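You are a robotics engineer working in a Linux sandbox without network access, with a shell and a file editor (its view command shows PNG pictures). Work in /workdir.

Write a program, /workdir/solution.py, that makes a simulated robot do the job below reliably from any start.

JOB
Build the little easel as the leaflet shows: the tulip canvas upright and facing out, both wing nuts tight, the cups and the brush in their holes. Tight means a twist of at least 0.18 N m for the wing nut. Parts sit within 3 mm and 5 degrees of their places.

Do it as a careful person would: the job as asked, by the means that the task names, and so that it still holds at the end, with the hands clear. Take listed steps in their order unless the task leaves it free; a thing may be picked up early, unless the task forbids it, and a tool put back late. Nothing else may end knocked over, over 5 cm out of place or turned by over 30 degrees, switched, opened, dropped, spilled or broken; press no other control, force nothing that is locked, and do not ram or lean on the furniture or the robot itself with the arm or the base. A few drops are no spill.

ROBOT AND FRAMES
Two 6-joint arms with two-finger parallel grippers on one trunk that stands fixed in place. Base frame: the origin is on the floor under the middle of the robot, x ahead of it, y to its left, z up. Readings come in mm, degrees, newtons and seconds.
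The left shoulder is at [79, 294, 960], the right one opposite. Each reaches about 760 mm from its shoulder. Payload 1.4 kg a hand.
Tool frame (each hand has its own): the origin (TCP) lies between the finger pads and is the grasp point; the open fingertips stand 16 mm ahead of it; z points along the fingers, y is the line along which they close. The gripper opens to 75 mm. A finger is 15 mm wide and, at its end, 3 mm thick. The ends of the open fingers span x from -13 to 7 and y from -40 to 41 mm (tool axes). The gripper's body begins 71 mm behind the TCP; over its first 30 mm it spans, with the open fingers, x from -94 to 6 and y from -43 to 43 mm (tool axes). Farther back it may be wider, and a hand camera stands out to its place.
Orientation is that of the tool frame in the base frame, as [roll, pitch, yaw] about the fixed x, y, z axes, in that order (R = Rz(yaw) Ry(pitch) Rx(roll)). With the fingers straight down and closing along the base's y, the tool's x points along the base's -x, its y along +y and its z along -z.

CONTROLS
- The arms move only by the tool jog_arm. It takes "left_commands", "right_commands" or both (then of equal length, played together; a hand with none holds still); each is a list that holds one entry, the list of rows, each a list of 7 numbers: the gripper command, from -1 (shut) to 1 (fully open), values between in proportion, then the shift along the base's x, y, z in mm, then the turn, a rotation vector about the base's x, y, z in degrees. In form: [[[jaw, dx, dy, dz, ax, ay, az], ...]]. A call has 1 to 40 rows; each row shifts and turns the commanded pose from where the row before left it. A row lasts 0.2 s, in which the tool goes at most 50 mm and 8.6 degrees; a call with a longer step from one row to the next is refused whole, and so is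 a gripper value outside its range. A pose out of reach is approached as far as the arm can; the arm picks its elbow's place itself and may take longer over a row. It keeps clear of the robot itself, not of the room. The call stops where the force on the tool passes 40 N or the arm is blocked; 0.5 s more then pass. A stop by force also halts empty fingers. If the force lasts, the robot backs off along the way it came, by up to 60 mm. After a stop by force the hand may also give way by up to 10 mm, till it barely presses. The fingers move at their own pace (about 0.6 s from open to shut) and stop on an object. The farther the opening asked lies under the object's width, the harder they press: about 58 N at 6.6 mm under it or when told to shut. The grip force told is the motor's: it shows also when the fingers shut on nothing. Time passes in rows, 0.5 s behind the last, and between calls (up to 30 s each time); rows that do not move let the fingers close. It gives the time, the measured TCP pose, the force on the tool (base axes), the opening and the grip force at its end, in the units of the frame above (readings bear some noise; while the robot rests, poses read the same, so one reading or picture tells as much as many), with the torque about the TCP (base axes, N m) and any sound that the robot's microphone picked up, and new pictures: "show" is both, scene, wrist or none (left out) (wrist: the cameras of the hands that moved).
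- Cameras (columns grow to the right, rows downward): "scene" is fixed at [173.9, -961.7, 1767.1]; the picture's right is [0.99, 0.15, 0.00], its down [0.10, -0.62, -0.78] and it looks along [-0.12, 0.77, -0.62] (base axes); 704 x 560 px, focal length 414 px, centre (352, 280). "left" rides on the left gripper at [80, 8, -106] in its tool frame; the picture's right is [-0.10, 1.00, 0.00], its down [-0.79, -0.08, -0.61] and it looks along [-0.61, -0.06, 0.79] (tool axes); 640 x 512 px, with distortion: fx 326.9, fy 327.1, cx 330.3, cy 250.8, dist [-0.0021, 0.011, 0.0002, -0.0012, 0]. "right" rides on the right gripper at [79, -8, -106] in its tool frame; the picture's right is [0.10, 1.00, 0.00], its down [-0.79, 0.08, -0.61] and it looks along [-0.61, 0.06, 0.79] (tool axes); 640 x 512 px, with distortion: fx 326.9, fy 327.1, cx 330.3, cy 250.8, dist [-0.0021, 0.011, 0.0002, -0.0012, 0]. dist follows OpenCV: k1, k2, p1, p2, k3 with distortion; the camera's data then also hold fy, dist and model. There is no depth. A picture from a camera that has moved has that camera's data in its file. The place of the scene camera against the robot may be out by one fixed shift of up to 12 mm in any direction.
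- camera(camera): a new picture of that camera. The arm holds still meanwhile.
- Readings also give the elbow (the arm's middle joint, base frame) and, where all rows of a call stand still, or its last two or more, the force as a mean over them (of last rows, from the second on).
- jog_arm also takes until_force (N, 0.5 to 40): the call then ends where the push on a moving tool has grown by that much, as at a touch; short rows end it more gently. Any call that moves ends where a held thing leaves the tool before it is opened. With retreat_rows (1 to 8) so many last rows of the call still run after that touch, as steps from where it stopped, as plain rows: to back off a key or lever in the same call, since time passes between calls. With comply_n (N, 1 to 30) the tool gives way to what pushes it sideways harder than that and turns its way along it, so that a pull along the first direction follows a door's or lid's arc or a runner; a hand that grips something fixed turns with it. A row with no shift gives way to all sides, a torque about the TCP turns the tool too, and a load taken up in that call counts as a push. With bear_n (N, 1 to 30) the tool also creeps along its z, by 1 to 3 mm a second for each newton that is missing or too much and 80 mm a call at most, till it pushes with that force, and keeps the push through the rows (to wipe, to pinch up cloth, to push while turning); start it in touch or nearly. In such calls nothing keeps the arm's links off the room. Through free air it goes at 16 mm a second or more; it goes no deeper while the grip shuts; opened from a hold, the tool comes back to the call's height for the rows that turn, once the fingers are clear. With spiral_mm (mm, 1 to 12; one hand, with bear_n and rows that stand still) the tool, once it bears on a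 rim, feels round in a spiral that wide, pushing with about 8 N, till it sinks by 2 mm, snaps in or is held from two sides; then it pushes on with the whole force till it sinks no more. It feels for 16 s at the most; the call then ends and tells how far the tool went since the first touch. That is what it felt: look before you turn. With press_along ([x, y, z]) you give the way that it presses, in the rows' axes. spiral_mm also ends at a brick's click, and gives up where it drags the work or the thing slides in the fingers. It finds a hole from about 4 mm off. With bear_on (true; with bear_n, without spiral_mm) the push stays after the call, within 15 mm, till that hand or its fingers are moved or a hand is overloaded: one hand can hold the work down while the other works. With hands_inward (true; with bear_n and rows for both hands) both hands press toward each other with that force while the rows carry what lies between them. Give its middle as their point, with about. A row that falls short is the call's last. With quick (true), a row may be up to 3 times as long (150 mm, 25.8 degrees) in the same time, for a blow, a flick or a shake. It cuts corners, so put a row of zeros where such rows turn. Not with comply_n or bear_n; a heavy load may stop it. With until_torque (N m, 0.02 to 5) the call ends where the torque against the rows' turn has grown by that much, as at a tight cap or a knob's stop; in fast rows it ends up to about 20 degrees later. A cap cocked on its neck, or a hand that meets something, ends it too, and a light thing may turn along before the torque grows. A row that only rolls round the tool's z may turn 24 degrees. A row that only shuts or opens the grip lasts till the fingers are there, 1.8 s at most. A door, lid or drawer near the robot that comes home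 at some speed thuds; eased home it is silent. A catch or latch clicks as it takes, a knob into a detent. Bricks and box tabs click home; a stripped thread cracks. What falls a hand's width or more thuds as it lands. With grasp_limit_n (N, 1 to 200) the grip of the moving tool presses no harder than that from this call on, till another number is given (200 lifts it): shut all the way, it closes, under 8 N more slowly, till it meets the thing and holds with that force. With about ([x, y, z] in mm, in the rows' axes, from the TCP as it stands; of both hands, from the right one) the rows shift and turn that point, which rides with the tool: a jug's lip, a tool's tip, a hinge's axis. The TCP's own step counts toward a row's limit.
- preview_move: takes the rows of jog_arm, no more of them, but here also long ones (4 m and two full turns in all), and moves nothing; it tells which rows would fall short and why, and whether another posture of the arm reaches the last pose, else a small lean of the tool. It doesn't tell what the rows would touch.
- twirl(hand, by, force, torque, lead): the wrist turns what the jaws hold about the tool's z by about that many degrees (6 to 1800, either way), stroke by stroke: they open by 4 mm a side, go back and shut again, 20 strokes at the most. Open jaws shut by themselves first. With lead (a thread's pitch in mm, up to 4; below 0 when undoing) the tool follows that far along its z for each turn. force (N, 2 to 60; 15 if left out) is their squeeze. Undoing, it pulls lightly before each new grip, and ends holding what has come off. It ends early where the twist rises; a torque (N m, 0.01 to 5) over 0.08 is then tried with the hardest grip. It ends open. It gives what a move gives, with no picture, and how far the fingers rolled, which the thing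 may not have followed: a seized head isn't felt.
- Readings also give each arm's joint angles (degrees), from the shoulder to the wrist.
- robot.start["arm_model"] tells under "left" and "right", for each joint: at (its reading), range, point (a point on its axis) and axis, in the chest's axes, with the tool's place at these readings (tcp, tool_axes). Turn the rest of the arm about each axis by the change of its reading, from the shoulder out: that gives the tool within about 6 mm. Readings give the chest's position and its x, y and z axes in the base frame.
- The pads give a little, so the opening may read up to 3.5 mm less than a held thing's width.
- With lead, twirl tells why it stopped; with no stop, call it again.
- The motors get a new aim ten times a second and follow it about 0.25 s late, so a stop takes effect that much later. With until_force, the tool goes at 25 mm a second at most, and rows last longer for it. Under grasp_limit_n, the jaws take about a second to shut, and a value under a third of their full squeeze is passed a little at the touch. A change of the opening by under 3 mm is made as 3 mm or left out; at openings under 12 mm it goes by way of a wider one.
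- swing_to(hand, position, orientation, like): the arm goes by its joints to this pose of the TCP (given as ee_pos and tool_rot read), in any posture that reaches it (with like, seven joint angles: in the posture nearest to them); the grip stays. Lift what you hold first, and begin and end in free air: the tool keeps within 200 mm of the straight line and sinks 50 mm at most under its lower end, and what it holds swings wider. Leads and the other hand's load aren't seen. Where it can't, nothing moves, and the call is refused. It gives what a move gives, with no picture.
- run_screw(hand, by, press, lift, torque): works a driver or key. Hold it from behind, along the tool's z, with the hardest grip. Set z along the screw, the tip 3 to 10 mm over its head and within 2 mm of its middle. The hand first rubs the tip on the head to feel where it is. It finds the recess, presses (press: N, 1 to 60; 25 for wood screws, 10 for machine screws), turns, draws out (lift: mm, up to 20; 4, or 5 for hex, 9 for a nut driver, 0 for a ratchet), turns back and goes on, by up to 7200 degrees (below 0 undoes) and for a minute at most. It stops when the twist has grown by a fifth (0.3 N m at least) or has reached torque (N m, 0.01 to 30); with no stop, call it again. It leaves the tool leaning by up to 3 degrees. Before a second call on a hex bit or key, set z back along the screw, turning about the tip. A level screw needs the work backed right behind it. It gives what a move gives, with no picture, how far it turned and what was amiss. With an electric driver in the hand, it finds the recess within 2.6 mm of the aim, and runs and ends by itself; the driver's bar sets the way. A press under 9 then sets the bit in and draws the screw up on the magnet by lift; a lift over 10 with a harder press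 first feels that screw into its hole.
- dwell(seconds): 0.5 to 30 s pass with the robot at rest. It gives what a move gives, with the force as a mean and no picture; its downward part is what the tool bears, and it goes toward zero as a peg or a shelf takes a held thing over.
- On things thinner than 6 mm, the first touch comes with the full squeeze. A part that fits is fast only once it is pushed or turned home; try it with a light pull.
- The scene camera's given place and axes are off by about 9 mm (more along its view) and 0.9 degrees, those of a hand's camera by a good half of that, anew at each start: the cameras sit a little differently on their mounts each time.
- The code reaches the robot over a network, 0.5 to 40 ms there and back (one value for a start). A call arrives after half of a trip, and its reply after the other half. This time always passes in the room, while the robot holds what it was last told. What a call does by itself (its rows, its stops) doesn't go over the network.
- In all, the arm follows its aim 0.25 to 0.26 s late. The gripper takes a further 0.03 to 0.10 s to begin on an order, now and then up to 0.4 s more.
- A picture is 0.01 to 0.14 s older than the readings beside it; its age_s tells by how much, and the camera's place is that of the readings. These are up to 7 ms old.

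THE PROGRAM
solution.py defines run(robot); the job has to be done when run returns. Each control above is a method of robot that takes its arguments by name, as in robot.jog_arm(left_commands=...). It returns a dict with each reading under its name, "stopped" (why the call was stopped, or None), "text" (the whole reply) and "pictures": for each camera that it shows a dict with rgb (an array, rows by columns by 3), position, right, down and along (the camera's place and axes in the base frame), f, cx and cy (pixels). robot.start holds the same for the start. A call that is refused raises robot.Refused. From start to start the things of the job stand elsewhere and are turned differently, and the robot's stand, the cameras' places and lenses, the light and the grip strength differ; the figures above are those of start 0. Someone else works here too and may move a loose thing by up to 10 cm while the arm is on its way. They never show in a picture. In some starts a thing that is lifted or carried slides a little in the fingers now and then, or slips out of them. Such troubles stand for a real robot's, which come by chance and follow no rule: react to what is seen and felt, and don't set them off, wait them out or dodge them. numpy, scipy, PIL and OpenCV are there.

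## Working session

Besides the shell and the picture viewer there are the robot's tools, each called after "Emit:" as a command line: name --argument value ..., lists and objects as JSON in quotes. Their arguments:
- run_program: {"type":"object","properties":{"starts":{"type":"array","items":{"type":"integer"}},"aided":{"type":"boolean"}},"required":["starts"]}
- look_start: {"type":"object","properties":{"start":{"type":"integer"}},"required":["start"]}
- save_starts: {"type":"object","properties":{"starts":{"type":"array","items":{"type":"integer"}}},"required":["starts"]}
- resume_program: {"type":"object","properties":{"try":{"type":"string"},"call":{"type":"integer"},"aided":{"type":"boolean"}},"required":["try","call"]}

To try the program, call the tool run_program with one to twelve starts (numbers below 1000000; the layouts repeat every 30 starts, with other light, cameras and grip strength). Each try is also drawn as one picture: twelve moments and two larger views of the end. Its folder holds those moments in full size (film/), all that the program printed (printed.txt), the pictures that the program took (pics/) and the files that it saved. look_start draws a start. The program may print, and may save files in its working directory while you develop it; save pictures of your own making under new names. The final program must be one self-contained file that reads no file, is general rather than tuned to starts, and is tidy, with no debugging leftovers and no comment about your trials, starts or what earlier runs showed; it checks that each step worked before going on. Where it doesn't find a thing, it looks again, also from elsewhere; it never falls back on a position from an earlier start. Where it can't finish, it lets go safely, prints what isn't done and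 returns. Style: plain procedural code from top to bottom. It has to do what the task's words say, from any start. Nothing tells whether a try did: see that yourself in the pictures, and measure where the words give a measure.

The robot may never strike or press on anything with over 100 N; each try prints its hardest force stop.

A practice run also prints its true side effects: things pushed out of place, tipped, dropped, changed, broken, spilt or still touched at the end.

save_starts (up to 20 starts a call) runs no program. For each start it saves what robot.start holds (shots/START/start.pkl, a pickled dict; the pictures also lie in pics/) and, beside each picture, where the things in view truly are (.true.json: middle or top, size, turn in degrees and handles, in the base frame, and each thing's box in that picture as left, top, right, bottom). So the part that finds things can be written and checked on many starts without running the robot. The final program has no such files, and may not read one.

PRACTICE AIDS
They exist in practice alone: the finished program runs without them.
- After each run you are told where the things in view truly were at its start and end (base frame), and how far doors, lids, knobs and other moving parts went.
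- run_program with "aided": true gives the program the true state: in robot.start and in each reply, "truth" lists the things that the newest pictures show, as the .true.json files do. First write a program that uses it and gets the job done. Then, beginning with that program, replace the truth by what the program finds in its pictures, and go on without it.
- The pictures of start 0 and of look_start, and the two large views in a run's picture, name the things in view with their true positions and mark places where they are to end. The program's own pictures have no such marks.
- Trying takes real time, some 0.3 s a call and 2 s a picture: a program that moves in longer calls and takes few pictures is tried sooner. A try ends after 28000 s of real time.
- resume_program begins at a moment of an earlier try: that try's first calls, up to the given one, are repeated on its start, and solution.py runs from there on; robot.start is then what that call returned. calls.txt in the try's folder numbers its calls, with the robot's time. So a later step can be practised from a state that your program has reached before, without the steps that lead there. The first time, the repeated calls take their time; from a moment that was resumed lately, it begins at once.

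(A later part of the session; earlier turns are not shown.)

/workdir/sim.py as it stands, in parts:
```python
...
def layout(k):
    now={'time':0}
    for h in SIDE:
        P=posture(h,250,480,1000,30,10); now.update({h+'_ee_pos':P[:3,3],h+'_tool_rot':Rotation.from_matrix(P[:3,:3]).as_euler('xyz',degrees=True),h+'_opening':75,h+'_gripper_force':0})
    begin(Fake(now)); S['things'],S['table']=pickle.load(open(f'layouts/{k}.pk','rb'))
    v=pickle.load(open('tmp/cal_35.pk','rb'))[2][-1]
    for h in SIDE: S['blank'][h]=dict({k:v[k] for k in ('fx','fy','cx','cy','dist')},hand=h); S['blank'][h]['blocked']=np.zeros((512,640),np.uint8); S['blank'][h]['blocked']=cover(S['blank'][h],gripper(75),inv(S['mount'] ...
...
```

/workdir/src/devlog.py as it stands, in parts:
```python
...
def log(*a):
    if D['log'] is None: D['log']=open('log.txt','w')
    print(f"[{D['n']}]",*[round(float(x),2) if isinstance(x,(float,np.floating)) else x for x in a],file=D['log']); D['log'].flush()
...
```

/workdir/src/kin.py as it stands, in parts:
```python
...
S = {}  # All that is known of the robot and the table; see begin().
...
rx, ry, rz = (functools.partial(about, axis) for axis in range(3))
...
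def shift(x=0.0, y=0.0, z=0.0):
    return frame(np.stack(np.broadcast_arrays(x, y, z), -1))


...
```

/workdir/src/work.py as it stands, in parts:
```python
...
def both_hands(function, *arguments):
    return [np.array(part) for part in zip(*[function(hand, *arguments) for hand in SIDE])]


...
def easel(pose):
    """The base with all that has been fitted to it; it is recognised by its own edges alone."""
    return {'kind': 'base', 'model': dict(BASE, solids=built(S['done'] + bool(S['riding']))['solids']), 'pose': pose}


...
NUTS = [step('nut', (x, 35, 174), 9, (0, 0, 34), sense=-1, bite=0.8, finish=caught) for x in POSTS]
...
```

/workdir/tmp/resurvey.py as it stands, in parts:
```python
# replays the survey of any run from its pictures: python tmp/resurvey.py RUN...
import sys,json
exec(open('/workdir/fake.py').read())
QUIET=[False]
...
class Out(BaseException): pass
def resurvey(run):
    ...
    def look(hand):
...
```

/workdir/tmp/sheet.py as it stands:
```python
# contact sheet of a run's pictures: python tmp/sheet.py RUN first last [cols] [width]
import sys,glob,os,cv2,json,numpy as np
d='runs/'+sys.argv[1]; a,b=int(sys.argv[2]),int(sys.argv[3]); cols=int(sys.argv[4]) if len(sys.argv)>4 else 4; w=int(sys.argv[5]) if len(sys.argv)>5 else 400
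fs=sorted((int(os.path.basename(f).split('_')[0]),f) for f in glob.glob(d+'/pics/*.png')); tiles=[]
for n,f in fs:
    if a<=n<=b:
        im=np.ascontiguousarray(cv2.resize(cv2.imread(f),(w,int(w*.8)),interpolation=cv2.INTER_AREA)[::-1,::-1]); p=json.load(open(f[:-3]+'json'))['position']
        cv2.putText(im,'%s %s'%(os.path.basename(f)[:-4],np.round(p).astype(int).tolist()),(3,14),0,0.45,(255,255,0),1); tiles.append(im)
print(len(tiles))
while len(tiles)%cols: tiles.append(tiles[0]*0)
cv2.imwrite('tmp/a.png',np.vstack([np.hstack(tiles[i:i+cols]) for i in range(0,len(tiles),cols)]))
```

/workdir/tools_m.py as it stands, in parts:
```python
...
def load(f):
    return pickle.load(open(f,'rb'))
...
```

```bash
cd /workdir; export OMP_NUM_THREADS=1; python - <<'E'
s=open('tmp/resurvey.py').read()
s=s.replace("exec(open('/workdir/fake.py').read())","exec(open('/workdir/fake.py').read().split('def look(hand)')[0])")
open('tmp/resurvey.py','w').write(s)
E
time python tmp/resurvey.py 057_start368 | cut -c1-900
```

```text
locate leaflet [0.77 0.66] [0.77 0.63] [0.77 0.61] [0.77 0.64]
locate ledge [0.86 0.72] [0.5  0.72] [0.24 0.74] [0.23 0.74]
locate rack [0.72 1.  ] [0.75 0.83] [0.72 0.77] [0.3 1. ]
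locate clamp [0.92 1.53] [0.91 1.22] [0.92 1.2 ] [0.73 1.53]
locate upright 1 [0.8 1.1] [0.83 1.  ] [0.77 1.05] [0.77 0.95]
locate upright 2 [0.77 1.05] [0.77 0.95] [0.77 0.87] [0.77 0.8 ]
locate crossbar [0.52 0.95] [0.52 0.95] [0.47 1.02] [0.47 1.02]
locate stand [0.95 0.98] [0.95 0.98] [0.95 0.76] [0.95 0.73]
locate cup 1 [0.83 1.27] [0.83 1.27] [0.82 1.3 ] [0.82 1.3 ]
locate cup 2 [0.82 1.3 ] [0.82 1.3 ] [0.19 0.55] [0.19 0.55]
locate peg 1 [0.87 1.15] [0.87 0.92] [0.75 1.1 ] [0.63 0.92]
locate peg 2 [0.75 1.1 ] [0.58 0.84] [0.41 1.1 ] [0.46 0.69]
locate nut 1 [0.68 1.16] [0.68 1.05] [0.58 1.16] [0.62 1.05]
locate nut 2 [0.68 1.05] [0.62 1.05] [0.44 1.05] [0.33 0.57]
locate crossbar [0.97 0.63] [0.97 0.63]
things {'base': [519.0, -5.0, 11.0], 'leaflet': [717.0, -16.0, -89.0], 'ledge': [444.0, -250.0, -17.0], 'rack': [566.0, -180.0, -0.0], 'brush': [566.0, -180.0, -0.0], 'washer 1': [566.0, -235.0, -0.0], 'washer 2': [566.0, -280.0, -0.0], 'clamp': [512.0, 247.0, -84.0], 'upright 1': [409.0, 147.0, 86.0], 'upright 2': [282.0, 83.0, 72.0], 'stand': [576.0, 262.0, 90.0], 'canvas': [576.0, 262.0, -90.0], 'cup 1': [308.0, -112.0, 75.0], 'cup 2': [456.0, -423.0, 90.0], 'peg 1': [302.0, -222.0, -98.0], 'peg 2': [341.0, -23.0, 85.0], 'nut 1': [422.0, -140.0, 58.0], 'nut 2': [364.0, -141.0, 9.0], 'crossbar': [708.0, -353.0, 79.0]} [[ 230. -578.]
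 [ 858.  634.]]
real	0m48.776s
user	0m45.979s
sys	0m1.658s
```

```bash
cd /workdir; python - <<'E'
import glob,re,collections
import numpy as np
acc=collections.defaultdict(list)
for d in sorted(glob.glob('runs/04[6-9]_*')+glob.glob('runs/05[0-6]_*')):
    try: L=open(d+'/log.txt').read().split('\n')
    except: continue
    if not any("] things" in l for l in L): continue
    for l in L:
        if '] things' in l: break
        m=re.match(r'\[\d+\] locate (\w+)(?: \d)? \[ *([\d.]+) +([\d.]+) *\]',l)
        if m: acc[m[1]].append((float(m[2]),float(m[3]),d[5:]))
for k,v in acc.items():
    t=np.array([(a,a+b/3) for a,b,_ in v])
    print(k,len(v),'sup pct',np.percentile(t[:,0],[5,50]).round(2),'weak:',[(a,round(a+b/3,2),d[-3:]) for a,b,d in v if a<=0.6 or a+b/3<=0.95][:14])
E
for r in runs/056_* runs/055_*; do echo ${r:5} $(awk '/=== FIT/{w=($0 ~ /washer/)} w&&/home\?/{printf "%s | ", $0}' $r/log.txt | sed -e 's/home? //g' | cut -c1-230); done
```

```text
leaflet 101 sup pct [0.38 0.81] weak: [(0.74, 0.93, '155'), (0.74, 0.95, '178'), (0.32, 0.51, '181'), (0.59, 0.8, '181'), (0.38, 0.62, '181'), (0.53, 0.81, '181'), (0.51, 0.73, '181'), (0.61, 0.83, '181'), (0.73, 0.91, '182'), (0.69, 0.88, '215'), (0.68, 0.86, '215'), (0.29, 0.48, '241'), (0.29, 0.52, '241'), (0.7, 0.88, '302')]
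ledge 91 sup pct [0.8  0.91] weak: [(0.29, 0.56, '241')]
rack 90 sup pct [0.65 0.69] weak: []
clamp 90 sup pct [0.74 0.93] weak: [(0.61, 0.94, '183')]
upright 181 sup pct [0.69 0.76] weak: [(0.34, 0.6, '275')]
crossbar 90 sup pct [0.82 0.93] weak: []
stand 90 sup pct [0.88 0.93] weak: []
cup 180 sup pct [0.8  0.87] weak: []
peg 180 sup pct [0.68 0.78] weak: []
nut 223 sup pct [0.44 0.66] weak: [(0.45, 0.81, '155'), (0.45, 0.81, '155'), (0.48, 0.74, '160'), (0.48, 0.74, '160'), (0.63, 0.84, '160'), (0.68, 0.91, '160'), (0.6, 1.08, '167'), (0.49, 0.84, '167'), (0.49, 0.84, '167'), (0.52, 0.91, '170'), (0.59, 0.96, '178'), (0.59, 1.02, '181'), (0.6, 0.94, '182'), (0.47, 0.82, '185')]
056_start331 [564] True [-0.2 0. 5.52] 1.0 | [598] True [0.28 1.09 5.69] 1.0 |
056_start332 [453] True [1.08 0.04 7.14] 1.0 | [506] True [0.44 1.29 6.54] 1.0 |
056_start336 [576] True [0.1 0.4 5.13] 1.0 | [608] True [-0.39 0.23 5.34] 1.0 |
056_start343 [524] True [-0.03 -0.07 6.85] 1.0 | [555] True [0.77 0.56 5.74] 1.0 |
056_start346 [487] True [-0.05 0.7 4.88] 1.0 | [527] True [ 1.06 -0.62 6.2 ] 1.0 |
056_start347 [563] True [0.41 0.58 7.66] 1.0 | [595] True [0.49 0.18 7.09] 1.0 |
056_start348 [623] True [-0.08 1.84 7.71] 1.0 | [656] True [ 0.74 -0.12 6.36] 1.0 |
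056_start352 [574] True [0.65 0.67 5.35] 1.0 | [608] True [0.34 0.3 5.39] 1.0 |
056_start357 [607] True [0.14 0.84 6.37] 1.0 | [637] True [0.92 0.07 5.17] 1.0 |
056_start359 [555] True [ 1.25 -2.33 4.4 ] 1.0 | [587] True [-0.95 0.35 5.32] 1.0 |
055_start311 [507] True [ 0.53 -0.06 5.33] 1.0 | [535] True [ 0.96 -0.43 5.69] 1.0 |
055_start315 [547] True [0.09 0.46 6.58] 1.0 | [584] True [-0.1 1.09 5.93] 1.0 |
055_start318 [611] True [-2.5 1.07 8.57] 1.0 | [657] True [0.51 1.33 6.54] 1.0 |
055_start321 [575] True [-0.68 0.15 5.32] 1.0 | [608] True [-0.25 0.32 5.34] 1.0 |
055_start323 [527] True [0.39 0.93 7.86] 1.0 | [562] True [-0.13 0.46 6.43] 1.0 | [653] True [1.68 4.26 5.66] 1.0 |
055_start325 [519] True [0.37 0.73 5.87] 1.0 | [551] True [0.32 2.04 6.96] 1.0 |
055_start326 [515] True [0.46 0.96 7.74] 1.0 | [547] True [-0.83 0.34 6.66] 1.0 |
055_start329 [532] True [0.49 1.44 6.16] 1.0 | [573] True [-0.48 0.38 5.85] 1.0 | [642] True [ 0.96 -0.53 -0.84] 1.0 |
055_start330 [455] True [ 0.22 -0.09 6.66] 1.0 | [485] True [0.4 0.23 6.64] 1.0 |
055_start339 [509] True [0.13 0.54 7.81] 1.0 | [543] True [ 0.24 -0.39 6.46] 1.0 | [574] True [-0.75 -0.31 3.85] 1.0 |
```

```bash
cd /workdir; grep -h "TRUTH washer" runs/0[345]*/log.txt | awk '{t=$0; sub(/.*tilt /,"",t); split(t,a," "); if (a[1]>8) print}' | cut -c1-120 | head -20; for r in 055_start323 055_start329 055_start339; do echo $r; grep -E "TROUBLE|=== |placed washer|TRUTH washer" runs/$r/log.txt | awk '/FIT washer/{w=1} w' | head -24 | cut -c1-130; done; cat src/vis.py | sed -n 95,262p
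```

```text
[522]   TRUTH washer [-53.52  32.03 181.  ] yaw -37.0 tilt 61 [935.0, 959.0]
[556]   TRUTH washer [-54.16  30.77 180.  ] yaw -38.0 tilt 60 [935.0, 958.0]
[671]   TRUTH washer [-58.6  37.1 181. ] yaw 105.0 tilt 62 [935.0, 959.0]
[538]   TRUTH washer [-59.61  34.   181.  ] yaw 51.0 tilt 59 [935.0, 958.0]
[587]   TRUTH washer [ 53.55  34.41 181.  ] yaw 81.0 tilt 58 [937.0, 957.0]
[587]   TRUTH washer [-58.63  33.81 180.  ] yaw 53.0 tilt 60 [935.0, 958.0]
055_start323
[501] === FIT washer 2 right 6.16
[527] TROUBLE the washer 2 sits too deep in the fingers to be let go on the stud 
[536] === FIT washer 2 right 8.32
[567]   fit placed washer 2 n 93 sup 0.78 [  0.85   0.15   0.3   -0.4    0.18 100.  ]
[567] placed washer 2 right 0.95 93 0.78 [0.85 0.15 0.3 ] 0.89
[567]   TRUTH washer [-54.68  34.69 173.  ] yaw 36.0 tilt 0 [938.0, 940.0]
[567] === FIT washer 1 right 6.45
[599] TROUBLE the right hand was held up 
[606] === FIT washer 1 right 7.25
[658]   fit placed washer 1 n 90 sup 0.83 [  0.27   1.26   0.24   0.27   0.47 160.  ]
[658] placed washer 1 right 0.76 90 0.83 [0.27 1.26 0.24] 1.31
[658]   TRUTH washer [ 54.42  35.2  173.  ] yaw 71.0 tilt 0 [938.0, 940.0]
[658]   TRUTH washer [-54.68  34.69 173.  ] yaw 35.0 tilt 0 [938.0, 940.0]
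[658] === FIT nut 1 left 2.66
[852]   fit placed washer 1 n 53 sup 0.72 [ -0.05   0.09   0.12   0.05   0.63 160.  ]
[852] placed washer 1 right 0.86 53 0.72 [-0.05  0.09  0.12] 0.16
[852]   TRUTH washer [ 55.04  33.93 173.  ] yaw 71.0 tilt 0 [938.0, 940.0]
[852]   TRUTH washer [-55.01  33.75 173.  ] yaw 33.0 tilt 0 [938.0, 940.0]
[852] === FIT nut 2 right 2.48
[1048] === FIT cup 2 right 2.17
[1078] === FIT cup 1 right 2.35
[1107] === FIT brush right 0.79
055_start329
[505] === FIT washer 2 right 5.92
[537]   fit placed washer 2 n 88 sup 0.42 [ -1.59  -1.47   1.29  -0.81  -0.53 150.  ]
[537] placed washer 2 right 0.74 88 0.42 [-1.59 -1.47  1.29] 2.52
[538]   fit placed washer 2 n 96 sup 0.6 [  0.12   0.53   0.72  -0.14  -0.3  150.  ]
[538] placed washer 2 left 0.65 96 0.6 [0.12 0.53 0.72] 0.88
[538]   TRUTH washer [-59.61  34.   181.  ] yaw 51.0 tilt 59 [935.0, 958.0]
[538] === FIT washer 1 right 7.78
[578]   fit placed washer 1 n 94 sup 0.41 [ -0.79  -1.43   1.09   0.13   0.66 170.  ]
[578] placed washer 1 right 0.76 94 0.41 [-0.79 -1.43  1.09] 1.96
[579]   fit placed washer 1 n 96 sup 0.5 [  0.08  -1.45  -0.03  -0.16  -0.43 170.  ]
[579] placed washer 1 left 0.82 96 0.5 [ 0.08 -1.45 -0.03] 1.46
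[581]   fit placed washer 1 n 64 sup 0.54 [  0.71  -0.33  -1.76  -0.28  -0.83 170.  ]
[581] placed washer 1 right 0.73 64 0.54 [ 0.71 -0.33 -1.76] 1.92
[583]   fit placed washer 1 n 73 sup 0.46 [  0.16   2.47  -0.81  -0.67   0.32 170.  ]
[583] placed washer 1 left 0.49 73 0.46 [ 0.16  2.47 -0.81] 2.61
[585]   fit placed washer 1 n 67 sup 0.5 [ -2.25  -0.74  -0.6   -0.56  -0.39 170.  ]
[585] placed washer 1 right 0.86 67 0.5 [-2.25 -0.74 -0.6 ] 2.45
[587]   fit placed washer 1 n 97 sup 0.49 [ -0.7   -0.15   0.    -0.54  -0.23 170.  ]
[587] placed washer 1 left 0.9 97 0.49 [-0.7  -0.15  0.  ] 0.32
[587]   TRUTH washer [ 53.55  34.41 181.  ] yaw 81.0 tilt 58 [937.0, 957.0]
[587]   TRUTH washer [-58.63  33.81 180.  ] yaw 53.0 tilt 60 [935.0, 958.0]
[591] TROUBLE the washer 1 did not stay in its place 
[597] === FIT washer 1 left 11.38
[609] TROUBLE the fingers missed the washer 1 
055_start339
[464] === FIT washer 2 right 4.32
[509] TROUBLE the washer 2 sits too deep in the fingers to be let go on the stud 
[519] === FIT washer 1 right 8.74
[548]   fit placed washer 1 n 74 sup 0.76 [   0.38    0.21   -0.33   -0.25   -0.46 -170.  ]
[548] placed washer 1 right 0.91 74 0.76 [ 0.38  0.21 -0.33] 0.52
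[548]   TRUTH washer [-54.97  33.82 173.  ] yaw 78.0 tilt 0 [938.0, 940.0]
[548] === FIT washer 2 right 6.02
[579]   fit placed washer 2 n 96 sup 0.79 [ -0.37  -0.46  -0.12   0.91  -0.37 130.  ]
[579] placed washer 2 right 0.86 96 0.79 [-0.37 -0.46 -0.12] 0.6
[579]   TRUTH washer [-54.97  33.82 173.  ] yaw 78.0 tilt 0 [938.0, 940.0]
[579]   TRUTH washer [ 54.21  34.91 173.  ] yaw -26.0 tilt 0 [938.0, 940.0]
[579] === FIT nut 1 left 2.67
[774]   fit placed washer 2 n 0 sup 0.0 [ -0.  -0.  -0.   0.  -0. 130.]
[774] placed washer 2 right 0.94 0 0.0 [-0. -0. -0.] 0.0
[775]   fit placed washer 2 n 0 sup 0.0 [ -0.  -0.  -0.   0.   0. 130.]
[775] placed washer 2 left 0.0 0 0.0 [-0. -0. -0.] 0.0
[777]   fit placed washer 2 n 85 sup 0.92 [  0.72  -0.23  -0.16   2.18   0.13 129.99]
[777] placed washer 2 right 0.78 85 0.92 [ 0.72 -0.23 -0.16] 0.71
[777]   TRUTH washer [-56.11  34.65 173.  ] yaw 86.0 tilt 0 [938.0, 940.0]
[777]   TRUTH washer [ 55.04  36.05 173.  ] yaw -37.0 tilt 0 [938.0, 940.0]
[777] === FIT nut 2 right 3.8
[964] === FIT cup 1 left 2.02
[993] === FIT cup 2 right 2.25
[1034] === FIT brush right 0.91
                     view['cy'] + view['fy'] * (y * g + 2 * p2 * x * y + p1 * (r2 + 2 * y * y))], -1)


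def sample(image, uv):
    flat = uv.reshape(-1, 2).astype(np.float32)
    size = len(flat)
    flat = np.vstack([flat, np.zeros((-size % 1000, 2), np.float32)]).reshape(-1, 1000, 2)
    out = cv2.remap(image, flat, None, cv2.INTER_LINEAR, borderMode=cv2.BORDER_REPLICATE)
    return out.reshape(-1, *image.shape[2:])[:size].reshape(*uv.shape[:-1], *image.shape[2:])


def make_view(picture):
    rgb = np.asarray(picture['rgb'])
    light = (cv2.GaussianBlur(np.float32(rgb), (0, 0), 0.7) / 255) ** GAMMA
    level = cv2.GaussianBlur(light.mean(2), (0, 0), 2.5)[..., None] + 0.16 ** GAMMA
    gx = cv2.Scharr(light, -1, 1, 0) / 32 / level / GAMMA
    gy = cv2.Scharr(light, -1, 0, 1) / 32 / level / GAMMA
    return {'rgb': rgb, 'gx': gx, 'gy': gy, 'fx': picture['f'], 'fy': picture.get('fy', picture['f']),
            'cx': picture['cx'], 'cy': picture['cy'], 'dist': picture.get('dist', np.zeros(5)),
            'blocked': np.zeros(rgb.shape[:2], np.uint8)}


def tinted(view):
    """The view with the edges of colour added, which still show where shade leaves little contrast."""
    level = np.log(cv2.GaussianBlur(np.float32(view['rgb']), (0, 0), 0.7) + 15)
    tint = level[..., ::2] - level[..., 1:2]
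    return dict(view, **{key: np.dstack([view[key], cv2.Scharr(tint, -1, *way) / 32]) for key, way in (('gx', (1, 0)), ('gy', (0, 1)))})


def contour(view, model, C, others=()):
    """The model's visible edge points and tangents (model frame) for its pose C in the camera's frame."""
    eye = inv(C)[:3, 3]
    points, tangents = [model['points']], [model['tangents']]
    for a, b, radius in model['rods']:
        axis, length = unit(b - a), np.linalg.norm(b - a)
        away = (eye - a) - axis * ((eye - a) @ axis)
        c = min(radius / (np.linalg.norm(away) + 1e-9), 1)
        t = np.linspace(1, length - 1, int(np.clip(length / model['step'], 5, 30)))[:, None]
        for sign in (-1, 1):
            points.append(a + t * axis + radius * (c * unit(away) + sign * np.sqrt(1 - c * c) * np.cross(axis, unit(away))))
            tangents.append(axis + 0 * t)
    points, tangents = np.vstack(points), np.vstack(tangents)
    P = apply(C, points)
    uv = project(view, P)
    height, width = view['blocked'].shape
    keep = (P[:, 2] > 20) & (uv > 4).all(1) & (uv < [width - 5, height - 5]).all(1)
    keep &= np.linalg.norm(np.cross(tangents, unit(points - eye)), axis=1) > 0.2
    keep[keep] = ~hidden(points[keep], eye, model['solids'], -0.15)
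    for other, D in others:
        back = inv(D)
        keep[keep] = ~hidden(apply(back, P[keep]), back[:3, 3], other['solids'], other.get('margin', -0.15))
    keep[keep] = view['blocked'][uv[keep, 1].astype(int), uv[keep, 0].astype(int)] == 0
    return points[keep], tangents[keep]


def image_edges(view, C, points, tangents):
    uv = project(view, apply(C, points))
    along = unit(project(view, apply(C, points + 0.2 * tangents)) - uv)
    return uv, np.stack([-along[:, 1], along[:, 0]], 1)


def strength(view, uv, normal):
    gx, gy = sample(view['gx'], uv), sample(view['gy'], uv)
    nx, ny = np.float32(normal[..., :1]), np.float32(normal[..., 1:])
    return [np.sqrt(np.einsum('...k,...k', part, part) / 3) for part in (gx * nx + gy * ny, gy * nx - gx * ny)]


def find_edges(view, uv, normal, reach):
    """For each point the offsets (px) and weights of the picture's edges along its normal."""
    s = np.arange(-reach - 1, reach + 1.01, 1.0)
    across, along = strength(view, uv[:, None] + s[:, None] * normal[:, None], normal[:, None])
    a, b, c = across[:, :-2], across[:, 1:-1], across[:, 2:]
    peak = (b > a) & (b >= c) & (b > 1.5 * along[:, 1:-1])
    offsets = s[1:-1] + np.clip(0.5 * (a - c) / np.minimum(a - 2 * b + c, -1e-9), -0.5, 0.5)
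    return offsets, peak * np.clip((b - 0.012) / 0.07, 0, 1)


def slope(view, C, points, normal):
    """How the points' offsets along their normals change with a shift (mm) and turn (deg) in the model's frame."""
    P = apply(C, points)
    gx, gy = view['fx'] * normal[:, 0] / P[:, 2], view['fy'] * normal[:, 1] / P[:, 2]
    g = np.stack([gx, gy, -(gx * P[:, 0] + gy * P[:, 1]) / P[:, 2]], 1) @ C[:3, :3]
    return np.hstack([g, np.radians(np.cross(points, g))])


def best_shift(view, model, C, reach, others=()):
    """Moves the model across the picture by up to reach px to where its edges find most support."""
    points, tangents = contour(view, model, C, others)
    if len(points) < 8:
        return C
    pick = slice(None, None, max(1, len(points) // 150))
    uv, normal = image_edges(view, C, points[pick], tangents[pick])
    s = np.arange(-reach, reach + 0.1, 1.5)
    shifts = np.stack(np.meshgrid(s, s), -1).reshape(-1, 2)
    across, along = strength(view, uv + shifts[:, None], normal)
    score = np.clip(across - along, 0, 0.1).mean(1) * (1 - 0.15 * (shifts ** 2).sum(1) / reach ** 2)
    du, dv = shifts[score.argmax()]
    middle = apply(C, points.mean(0))
    goal = middle + np.array([du / view['fx'], dv / view['fy'], 0]) * middle[2]
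    axis = np.cross(unit(middle), unit(goal))
    return frame(R=rot(np.degrees(axis))) @ C


def fit(view, model, C, spread, others=(), widths=(4, 2.5, 1.5, 1, 0.8), prior=None):
    """Fits the model's pose in the camera's frame to the picture's edges; spread is the prior's (mm, deg)."""
    prior = C if prior is None else prior
    hold = np.diag(1 / np.square(spread)) if np.ndim(spread) == 1 else spread
    result = {'C': C, 'support': 0.0, 'count': 0, 'info': np.zeros((6, 6))}
    for width in widths:
        points, tangents = contour(view, model, C, others)
        if len(points) < 8:
            return result
        uv, normal = image_edges(view, C, points, tangents)
        offsets, weights = find_edges(view, uv, normal, int(2.5 * width + 1))
        J = slope(view, C, points, normal)
        away = untwist(inv(prior) @ C)
        x = np.zeros(6)
        for _ in range(4):
            w = weights * np.exp(-0.5 * ((offsets - (J @ x)[:, None]) / width) ** 2)
            total = w.sum(1)
            goal = (w * offsets).sum(1) / (total + 1e-9)
            trust = total / (total + 0.3)
            info = (J * trust[:, None]).T @ J / 2.0
            x = np.linalg.solve(info + hold, J.T @ (trust * goal) / 2.0 - hold @ away)
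        C = C @ twist(x)
    near = (np.minimum(2 * weights, 1) * (np.abs(offsets - (J @ x)[:, None]) < 1.3)).max(1)
    return {'C': C, 'support': near.mean(), 'count': len(points), 'info': info}


def cover(view, model, C, grow=0, mask=None):
    """The picture's pixels that the model's bodies cover."""
    mask = np.zeros(view['blocked'].shape, np.uint8) if mask is None else mask
    own = np.zeros_like(mask)
    for body in model['solids']:
        P = apply(C, body['corners'])
        if P[:, 2].min() > 5:
            uv = np.clip(project(view, P), -2000, 2500)
            cv2.fillConvexPoly(own, cv2.convexHull(np.round(uv * 4).astype(np.int32)), 1, shift=2)
    if grow:
        kernel = cv2.getStructuringElement(cv2.MORPH_ELLIPSE, (2 * abs(grow) + 1,) * 2)
        own = cv2.dilate(own, kernel) if grow > 0 else cv2.erode(own, kernel)
    return mask | own


def fit_views(items, C, spread, widths=(3, 2, 1.5, 1, 0.8)):
    """Fits one pose to several (view, model) pairs."""
    prior, hold = C, np.diag(1 / np.square(spread))
    for width in widths:
        results = [fit(view, model, C, spread, widths=(width,)) for view, model in items]
        info = sum(r['info'] for r in results)
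        pull = sum((r['info'] + hold) @ untwist(inv(C) @ r['C']) for r in results)
        C = C @ twist(np.linalg.solve(info + hold, pull - hold @ untwist(inv(prior) @ C)))
    return C


def find_mount(hand, views):
    """Where the hand's camera truly sits, from the fingers' outline at several openings."""
    C = inv(mount(hand))
    across, deep = np.arange(-11, 11.1, 1.0), np.arange(-21, 21.1, 1.5)
    shifts = np.stack(np.meshgrid(across, across, deep), -1).reshape(-1, 3)
    items = [(view, finger_edges(hand, view['opening'])) for view in views]
    score = 0
    for view, model in items:
        points, tangents = model['points'][::4], model['tangents'][::4]
        normal = image_edges(view, C, points, tangents)[1]
        a, b = strength(view, project(view, apply(C, points) + shifts[:, None]), normal)
        score = score + np.clip(a - b, 0, 0.15).mean(1)
    return inv(fit_views(items, frame(shifts[score.argmax()]) @ C, [3, 3, 3, 0.5, 0.5, 0.5]))
```

```bash
cd /workdir; export OMP_NUM_THREADS=1; cat > tmp/camidx.py <<'E'
# maps calls to picture numbers for a run and lists calls round the swings: python tmp/camidx.py RUN
import sys,glob,os,json,numpy as np
d='runs/'+sys.argv[1]; calls=[l.split() for l in open(d+'/calls.txt')]
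fs=[f for n,f in sorted((int(os.path.basename(f).split('_')[0]),f) for f in glob.glob(d+'/pics/*.png')) if n>0]
it=iter(fs); names=[]
for c in calls:
    if c[3]=='camera':
        f=next(it); names.append('%s%s'%(os.path.basename(f)[:-4],np.round(json.load(open(f[:-3]+'json'))['position']).astype(int).tolist()))
    else: names.append('SWING' if c[3]=='swing_to' else 'j')
last=-99
for i,n in enumerate(names):
    if n=='SWING' and i-last>12:
        last=i; print(i+1,' '.join('%s(%.1f)'%(names[k],float(calls[k][1])-float(calls[k-1][1])) for k in range(max(i-9,1),min(i+8,len(calls)))))
E
for s in 365 384 388; do echo $s; python tmp/camidx.py 057_start$s; done; grep -c swing runs/057_*/calls.txt
```

```text
365
215 237_left[413, 207, 945](0.0) j(1.3) j(0.7) j(5.0) j(1.3) j(0.7) j(2.0) j(0.9) j(6.0) SWING(0.7) j(1.3) j(2.1) j(4.5) j(1.5) j(1.3) 254_left[420, 202, 940](0.0) j(1.5)
1024 j(1.1) j(1.3) 1077_left[410, 90, 1076](0.0) j(8.4) 1079_left[345, 103, 1035](0.0) j(3.4) j(0.8) j(1.1) j(1.1) SWING(0.7) j(0.9) j(1.0) j(1.3) j(1.3) 1089_left[396, 240, 1035](0.0) j(7.1) 1091_left[366, 48, 1039](0.0)
1077 1129_right[214, -93, 1020](0.0) j(6.5) j(2.8) 1132_left[256, 614, 1002](0.0) j(5.3) j(5.6) 1135_right[349, -331, 1073](0.0) j(8.3) j(7.4) SWING(0.7) j(2.4) 1140_left[195, -88, 968](0.0) j(10.4) j(3.7) 1143_right[181, -149, 981](0.0) j(6.3) j(6.3)
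384
101 j(1.0) j(0.9) j(0.8) j(0.7) j(0.7) j(0.8) j(0.7) j(1.6) j(5.4) SWING(0.7) j(1.3) j(6.2) j(8.4) 126_right[412, -151, 957](0.1) j(14.1) 129_right[384, 12, 923](0.0) j(1.0)
115 j(14.1) 129_right[384, 12, 923](0.0) j(1.0) j(0.9) j(0.8) j(0.7) j(0.7) j(1.2) j(8.4) SWING(0.8) j(1.3) j(4.2) j(7.1) 142_right[400, -189, 945](0.0) j(9.6) 145_right[269, -122, 888](0.1) j(1.0)
770 814_left[303, -10, 980](0.0) j(0.8) j(1.1) j(4.3) j(3.8) 820_left[303, -10, 979](0.0) j(0.7) j(1.2) j(5.2) SWING(0.7) j(1.0) j(0.9) j(1.3) j(1.4) 829_left[397, 136, 982](0.0) j(2.7) 831_left[397, 110, 1003](0.1)
960 j(0.8) j(1.1) j(4.1) j(3.7) 1012_right[429, -258, 994](0.1) j(0.7) j(0.8) j(1.1) j(4.5) SWING(0.7) j(0.9) j(0.9) j(1.4) j(1.3) 1022_right[332, -147, 1014](0.0) j(6.2) 1024_right[428, -257, 1018](0.0)
984 j(1.3) j(1.3) 1034_right[332, -144, 1015](0.0) j(4.6) 1036_right[400, -237, 1035](0.0) j(3.0) j(0.7) j(1.5) j(2.8) SWING(0.7) j(0.9) j(0.9) j(1.4) j(1.3) 1047_right[343, -94, 1035](0.0) j(5.1) 1049_right[430, -258, 1014](0.0)
1006 j(3.7) j(1.1) j(3.7) j(3.7) 1059_right[430, -258, 992](0.1) j(3.6) j(0.8) j(1.1) j(1.0) SWING(0.7) j(0.9) j(1.0) j(1.3) j(1.3) 1069_right[331, -142, 1014](0.0) j(6.4) 1071_right[427, -258, 1017](0.0)
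1029 j(1.3) j(1.3) 1080_right[332, -142, 1015](0.1) j(4.7) 1082_right[401, -238, 1036](0.0) j(2.8) j(0.7) j(1.3) j(2.8) SWING(0.7) j(0.9) j(0.9) j(1.4) j(1.3) 1092_right[344, -94, 1034](0.0) j(5.2) 1094_right[429, -258, 1015](0.0)
1051 j(3.5) j(1.1) j(3.3) j(3.8) 1105_right[429, -258, 991](0.0) j(3.4) j(0.8) j(1.1) j(1.1) SWING(0.7) j(1.0) j(0.9) j(1.3) j(1.4) 1115_right[332, -136, 1014](0.0) j(6.3) 1117_right[430, -257, 1016](0.0)
1067 1117_right[430, -257, 1016](0.0) j(3.6) j(1.3) j(3.4) j(3.7) 1122_right[429, -256, 993](0.0) j(3.5) j(1.1) j(1.2) SWING(0.7) j(1.0) j(0.9) j(1.3) j(1.3) 1131_right[333, -136, 1015](0.1) j(4.7) 1133_right[401, -238, 1036](0.0)
1101 j(3.7) j(1.1) j(3.3) j(3.8) 1155_right[430, -255, 992](0.0) j(3.6) j(0.7) j(1.1) j(0.9) SWING(0.8) j(0.9) j(0.9) j(1.3) j(1.4) 1165_right[333, -143, 1016](0.0) j(6.3) 1167_right[428, -258, 1017](0.1)
1117 1167_right[428, -258, 1017](0.1) j(3.3) j(1.3) j(3.4) j(3.7) 1173_right[428, -256, 992](0.0) j(3.5) j(1.1) j(1.0) SWING(0.8) j(0.9) j(0.9) j(1.3) j(1.4) 1182_right[333, -141, 1015](0.0) j(4.7) 1184_right[400, -237, 1034](0.1)
1146 j(3.4) j(0.7) j(1.3) j(3.4) j(3.7) 1202_right[429, -257, 992](0.0) j(3.5) j(1.1) j(1.0) SWING(0.7) j(0.9) j(0.9) j(1.4) j(1.3) 1211_right[332, -141, 1016](0.0) j(6.4) 1213_right[429, -257, 1017](0.0)
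1169 j(1.5) j(1.3) 1222_right[331, -136, 1015](0.1) j(4.9) 1224_right[400, -238, 1036](0.0) j(2.8) j(0.7) j(1.3) j(2.9) SWING(0.7) j(0.9) j(0.9) j(1.4) j(1.3) 1234_right[346, -90, 1036](0.0) j(5.2) 1236_right[431, -258, 1015](0.0)
1191 j(3.7) j(0.7) j(1.3) j(3.8) j(3.7) 1248_right[428, -257, 992](0.0) j(3.5) j(1.1) j(0.9) SWING(0.8) j(0.9) j(0.9) j(1.3) j(1.4) 1257_right[334, -146, 1014](0.0) j(4.7) 1259_right[402, -237, 1035](0.0)
1219 1271_right[429, -258, 1016](0.0) j(3.6) j(1.1) j(3.7) j(3.8) 1276_right[429, -257, 992](0.0) j(0.7) j(1.2) j(3.9) SWING(0.7) j(0.9) j(1.0) j(1.3) j(1.3) 1285_right[341, -164, 1015](0.0) j(8.8) j(1.9)
388
69 j(1.1) j(0.9) j(0.7) j(0.8) j(0.7) j(0.7) j(1.7) j(7.5) j(1.5) SWING(0.8) j(3.1) SWING(0.8) j(3.2) SWING(0.7) j(3.4) SWING(0.7) j(3.2)
250 j(7.5) 278_left[222, 430, 857](0.1) j(1.5) j(0.9) j(0.7) j(0.8) j(0.7) j(1.1) j(1.3) SWING(0.8) j(1.3) j(4.8) 290_left[290, 450, 1018](0.1) j(7.7) 292_left[223, 427, 857](0.0) j(1.0) j(1.0)
842 j(0.8) j(1.6) j(5.0) j(3.7) 891_left[304, 184, 1011](0.0) j(0.8) j(0.7) j(1.4) j(2.3) SWING(0.8) j(0.9) j(0.9) j(1.3) j(1.4) 901_left[293, 244, 1033](0.0) j(7.3) 903_left[415, 158, 1088](0.0)
1048 1096_left[332, 112, 1011](0.0) j(0.7) j(1.4) j(3.7) j(3.7) 1101_left[332, 113, 1011](0.0) j(0.8) j(1.1) j(1.3) SWING(0.8) j(0.9) j(0.9) j(1.3) j(1.4) 1111_left[318, 145, 1030](0.0) j(1.9) 1113_left[330, 136, 1035](0.0)
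1182 1232_right[337, -55, 863](0.1) j(1.0) j(0.7) j(0.7) j(7.6) j(1.1) j(1.9) j(2.3) j(3.2) SWING(0.7) j(1.0) j(0.9) j(0.9) j(1.2) j(1.7) 1247_right[315, -95, 844](0.0) 1248_left[160, 443, 1088](0.1)
runs/057_start364/calls.txt:2
runs/057_start365/calls.txt:3
runs/057_start367/calls.txt:3
runs/057_start368/calls.txt:4
runs/057_start370/calls.txt:3
runs/057_start372/calls.txt:3
runs/057_start374/calls.txt:3
runs/057_start379/calls.txt:4
runs/057_start384/calls.txt:21
runs/057_start388/calls.txt:10
```

```bash
cd /workdir; export OMP_NUM_THREADS=1; python - <<'E'
import glob,re,pickle,numpy as np
def loadall(f):
    out=[]
    with open(f,'rb') as h:
        while h.peek(1): out.append(pickle.load(h))
    return out
for d in sorted(glob.glob('runs/04[4-9]_*')+glob.glob('runs/05[0-6]_*')):
    try: L=open(d+'/log.txt').read().split('\n')
    except: continue
    ph=''
    for i,l in enumerate(L):
        if '=== ' in l: ph=l[l.index('==='):][:26]
        if '!!' in l and 'force' in l.lower() and 'torque' not in l.lower()[:60]:
            nxt=[x for x in L[i+1:i+6] if 'TROUBLE' in x]
            print(d[5:],ph,'|',l[:110],'|',nxt[0][:70] if nxt else '')
E
```

```text
049_start217 === FIT ledge right 4.17 | [295] !! right stopped in row 19 (right hand): the force on the tool passed its limit at 46 N (the readings ar | [297] TROUBLE the right arm was stopped on its way 
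050_start227 === MOVE nut 2 right 6.65  | [140] !! right stopped in row 8 (right hand): the force on the tool passed its limit at 40 N (the readings are | 
```

```bash
cd /workdir; export OMP_NUM_THREADS=1; python tmp/sheet.py 057_start384 985 1135 7 260; cat src/plan.py | sed -n 1,140p
```

```text
26


# ---------------------------------------------------------------- keeping clear

def bounds(model):
    """The model's bodies as boxes (low and high corner) in its own frame."""
    return np.array([(body['corners'].min(0), body['corners'].max(0)) for body in model['solids']])


@functools.lru_cache(200)
def hand_balls(width):
    """The hand with its camera as balls (x, y, z, radius) in the tool frame."""
    rows = [(14.5, 1.5, -3.5, 2), (8, 2, -10, 3), (0, 2.8, -17, 3), (-10, 3.8, -25, 4), (-22, 6, -33, 3), (-35, 9, -41, 3),
            (-48, 11.5, -53, 3), (-66, 13, -80, 4)]
    balls = [(x, s * (width / 2 + r), z, r) for z, r, back, count in rows for x in np.linspace(back, 5.6 - r, count) for s in (-1, 1)]
    balls += [(x, y, -82, 21) for x in (-76, -44, -12) for y in (-27, 0, 27)]
    balls += [(-48, 0, -125, 40), (-46, 0, -160, 42), (0, 0, -122, 13), (25, 0, -122, 13), (50, 0, -122, 13)]
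    return np.array(balls)


def fill(model, size=17.0):
    """Balls that cover a model."""
    balls = []
    for low, high in bounds(model):
        counts = np.ceil((high - low) / size).astype(int)
        cell = (high - low) / counts
        balls += [(*(low + cell * (np.array(i) + 0.5)), norm(cell) / 2) for i in np.ndindex(*counts)]
    return np.array(balls)


def balls_on(links, hand, width, load=None):
    """The centres (stack, ball, xyz) and radii of the balls that make up an arm with these links, its hand and its load."""
    own = np.vstack([hand_balls(round(width)), [87, 9 * SIDE[hand], -115, 18]] + ([] if load is None else [load]))
    centres = [apply(links[6], own[:, :3]), apply(links[4], [(0, 0, 0), (52, 0, 0), (0, 0, 74)]),
               apply(links[2], [(0, 0, 0), (65, 0, 55), (125, 0, 60), (185, 0, 60)])]
    return np.concatenate(centres, -2), np.concatenate([own[:, 3], [42, 36, 45, 48, 42, 40, 40]])


def arm_balls(hand, q, width, load=None):
    return balls_on(frame(S['errors'][hand][12:15]) @ np.array(chain(hand, true_joints(hand, q))), hand, width, load)


def boxes_of(model, pose):
    return [(inv(pose), low, high) for low, high in bounds(model)]


def without(*names):
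    return {name: thing for name, thing in S['things'].items() if name not in names}


def scenery(things):
    """Boxes for the robot's stand and for these things."""
    boxes = [(np.eye(4), np.array(low, float), np.array(high, float)) for low, high in ROBOT]
    return boxes + [box for thing in things.values() for box in boxes_of(thing['model'], thing['pose'])]


def arm_boxes(hand, q, width=75, load=None, margin=0):
    centres, radii = arm_balls(hand, q, width, load)
    return [(np.eye(4), c - r - margin, c + r + margin) for c, r in zip(centres, radii) if r > 5]


def obstacles(hand):
    """All that an arm has to keep off just now, but the table top."""
    other = OTHER[hand]
    return scenery(S['things']) + S['keep_off'] + arm_boxes(other, angles(other), opening(other), load_of(other), 25)


def room(centres, radii, boxes, cap=40.0):
    """The least distance (at most cap) from each stack's balls to the boxes."""
    least = np.full(len(centres), cap)
    lows, highs = (centres - radii[:, None]).min(1) - cap, (centres + radii[:, None]).max(1) + cap
    for T, low, high in boxes:
        middle, half = apply(inv(T), (low + high) / 2), np.abs(T[:3, :3].T) @ (high - low) / 2
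        near = np.nonzero(((middle + half > lows) & (middle - half < highs)).all(1))[0]
        if len(near):
            out = np.abs(apply(T, centres[near]) - (low + high) / 2) - (high - low) / 2
            distance = norm(np.maximum(out, 0)) + np.minimum(out.max(-1), 0) - radii
            least[near] = np.minimum(least[near], distance.min(1))
    return least


def lowest(centres, radii):
    """The height of each stack's lowest ball; the fingertips count as higher, since they have to come near the table."""
    return (centres[..., 2] - radii + np.where(radii < 4, 8, 0)).min(1)


def clearances(hand, q, width, boxes, load=None, floor=TABLE):
    """The room round the whole arm, and round its bulky parts.

    The robot shuns its own body by its readings and as if its fingers were open, so that arm must be clear of it too.
    """
    centres, radii = arm_balls(hand, q, width, load)
    big = radii > 12
    bulk = np.minimum(room(centres[:, big], radii[big], boxes), room(*balls_on(chain(hand, q), hand, 71), scenery({})))
    return np.min([room(centres[:, ~big], radii[~big], boxes), lowest(centres, radii) - floor, bulk], 0), bulk


def clearance(*arguments):
    return clearances(*arguments)[0]


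def finely(path, step):
    """The path of joint angles cut up so that no point of the arm goes more than about step mm at a time."""
    return np.vstack([np.linspace(a, b, int(np.abs(b - a) @ LEVERS / step) + 2) for a, b in zip(path, path[1:])])


def route(hand, start, goal, width, boxes, load=None):
    """Joint angles to pass on a free way from start to goal, or None. The room and height asked for grow away from its ends."""
    ends = np.array([start, goal])
    tight = np.minimum(clearance(hand, ends, width, boxes, load, 0) - 1.5, 3)
    places, lows = true_pose(hand, ends), lowest(*arm_balls(hand, ends, width, load))
    chance = np.random.default_rng(0)

    def free(path, most):
        q = finely([start] + path, 14)
        gone = norm(true_pose(hand, q)[:, None, :3, 3] - places[:, :3, 3])
        needed = np.minimum(most, (tight + np.where(tight < 0, 0.15, most / 150) * gone).min(1))
        floor = np.minimum(TABLE + 35 + most, (lows - 1.5 + (0.1 + most / 300) * gone).min(1)) - needed
        return all((clearance(hand, q[some], width, boxes, load, floor[some]) >= needed[some]).all()
                   for some in (slice(None, None, 7), slice(None)))

    def beside(T, offset):
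        return np.clip(solve_arm(hand, frame(offset) @ T)[0], Q_LOW + 4, Q_HIGH - 4)

    def ways():
        yield [goal]
        for level in np.arange(places[:, 2, 3].min() + 40, 1180, 40):
            yield [beside(T, UP * (level - T[2, 3])) for T in places if level > T[2, 3]] + [goal]
        for _ in range(300):
            first, last = (beside(T, chance.uniform([-80, -60, 0], [70, 60, 150]) * chance.uniform(0.2, 1)) for T in places)
            middle = (first + last) / 2 + chance.normal(0, 1, 6) * [15, 15, 15, 20, 15, 20] - [0, 20, 0, 0, 0, 0]
            yield [first, np.clip(middle, Q_LOW + 4, Q_HIGH - 4), last, goal]

    return next((path for most in (22, 12, 6) for path in ways() if free(path, most)), None)


LEVERS = np.array([7, 7, 6, 4, 3, 2])
PLATFORM = block(-150, 163, -436, 436, 795, 860)
ROBOT = [((-150, -441, 790), (168, 441, 865)), ((-78, -78, 860), (78, 78, 1800)),
         ((-10, 230, 860), (130, 370, 1025)), ((-10, -370, 860), (130, -230, 1025))]
```

View /workdir/tmp/a.png

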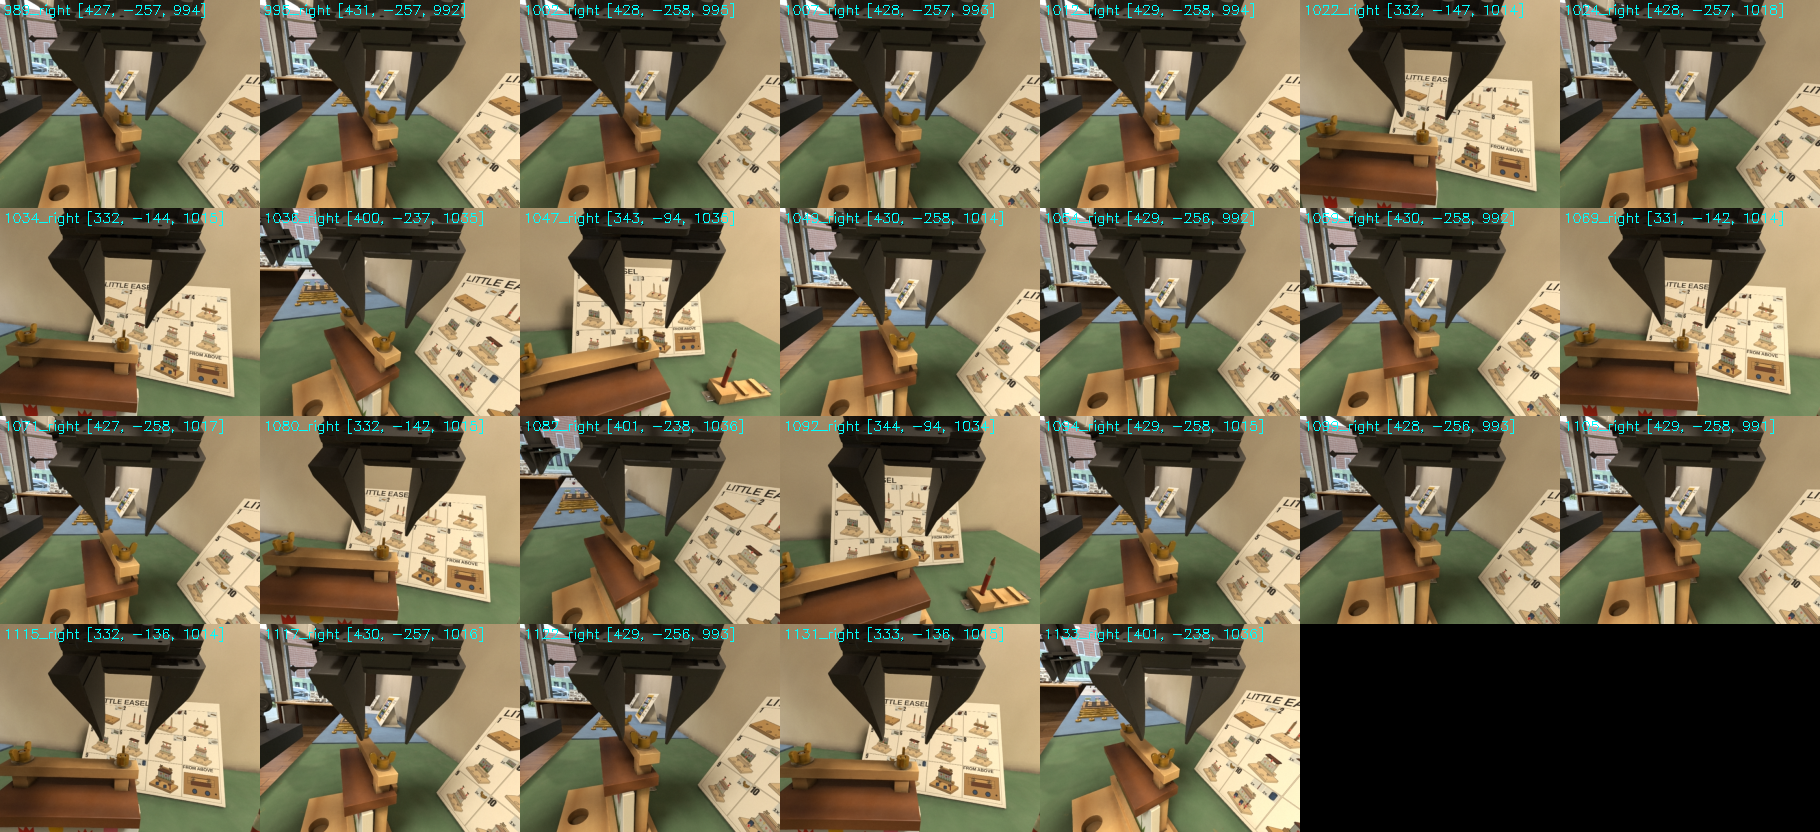

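```bash
cd /workdir; export OMP_NUM_THREADS=1; python - <<'E'
import glob,re
out=[];none=[]
for d in sorted(glob.glob('runs/05[0-6]_*')):
    try: L=open(d+'/log.txt').read().split('\n')
    except: continue
    last=None
    for l in L:
        m=re.match(r'\[\d+\] tighten ([\d.]+) ([\d.]+) ([-\d.]+) ([-\d.]+)',l)
        if m: last=tuple(map(float,m.groups()))
        elif last and 'tighten' not in l: out.append(last); last=None
        if 'wrench [inf inf]' in l: none.append(d[5:])
print('wing',sorted(int(o[0]) for o in out if o[1]>20)); print('hub',[(int(o[0]),o[2]) for o in out if o[1]<=20]); print(none)
E
cat > tmp/t181.py <<'E'
import sys; sys.argv=['x']
src=open('/workdir/sim.py').read().split("if __name__")[0]; exec(src)
layout(24)
for n in list(S['things']):
    if n not in('leaflet','rack','stand','brush','base'): S['things'].pop(n)
S['done']=12
for site in ((395,-60,-100),(400,-100,-90),(400,0,-90),(392,60,-80),(415,-120,-100),(385,-40,-75)):
  S['site']=shift(site[0],site[1],766)@rz(site[2]); S['things']['base']=easel(S['site'])
  for st in NUTS:
    row=[]
    for across,span in ((94,30),(0,60),(94,18),(0,30)):
        row.append(''.join('.' if np.isfinite(both_hands(wrench_costs,st,S['things'],2,b+across-span-np.array([0,180]),span)[0].min()) else 'X' for b in range(0,180,15)))
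    print(site,*row,flush=True)
E
python tmp/t181.py; python - <<'E'
import json,glob
E
```

```text
wing [3, 3, 6, 6, 6, 6, 6, 9, 9, 12, 12, 12, 12, 12, 12, 12, 15, 15, 15, 15, 15, 15, 15, 15, 15, 18, 18, 18, 18, 18, 18, 18, 18, 18, 18, 18, 18, 18, 18, 18, 18, 18, 21, 21, 21, 21, 21, 21, 21, 21, 21, 21, 21, 21, 21, 21, 24, 24, 24, 24, 24, 24, 24, 24, 24, 24, 24, 27, 27, 27, 27, 27, 27, 27, 27, 27, 30, 30, 30, 30, 30, 33, 33, 33, 33, 36, 36, 36, 36, 36, 36, 36, 36, 36, 36]
hub [(51, 0.44), (42, 0.45), (54, 0.35), (42, 0.35), (48, 0.4)]
['051_start241', '053_start294', '053_start304', '055_start330', '056_start331']
(395, -60, -100) ............ ........X... ............ ............
(395, -60, -100) .X.......... ........XX.. ............ ............
(400, -100, -90) ............ ........X... ............ ............
(400, -100, -90) .XX......... .......XXXX. .X.......... .......XX...
(400, 0, -90) ............ .......XX... ............ ............
(400, 0, -90) ............ ........XX.. ............ ............
(392, 60, -80) ............ .......X.... ............ ............
(392, 60, -80) ............ ........X... ............ ............
(415, -120, -100) .X.......... .X.....XXX.. ............ .......X....
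(415, -120, -100) .X.......... .......XXXX. .X.......... .......XX...
(385, -40, -75) ............ ........X... ............ ............
(385, -40, -75) .X.......... ........XX.. ............ ............
```

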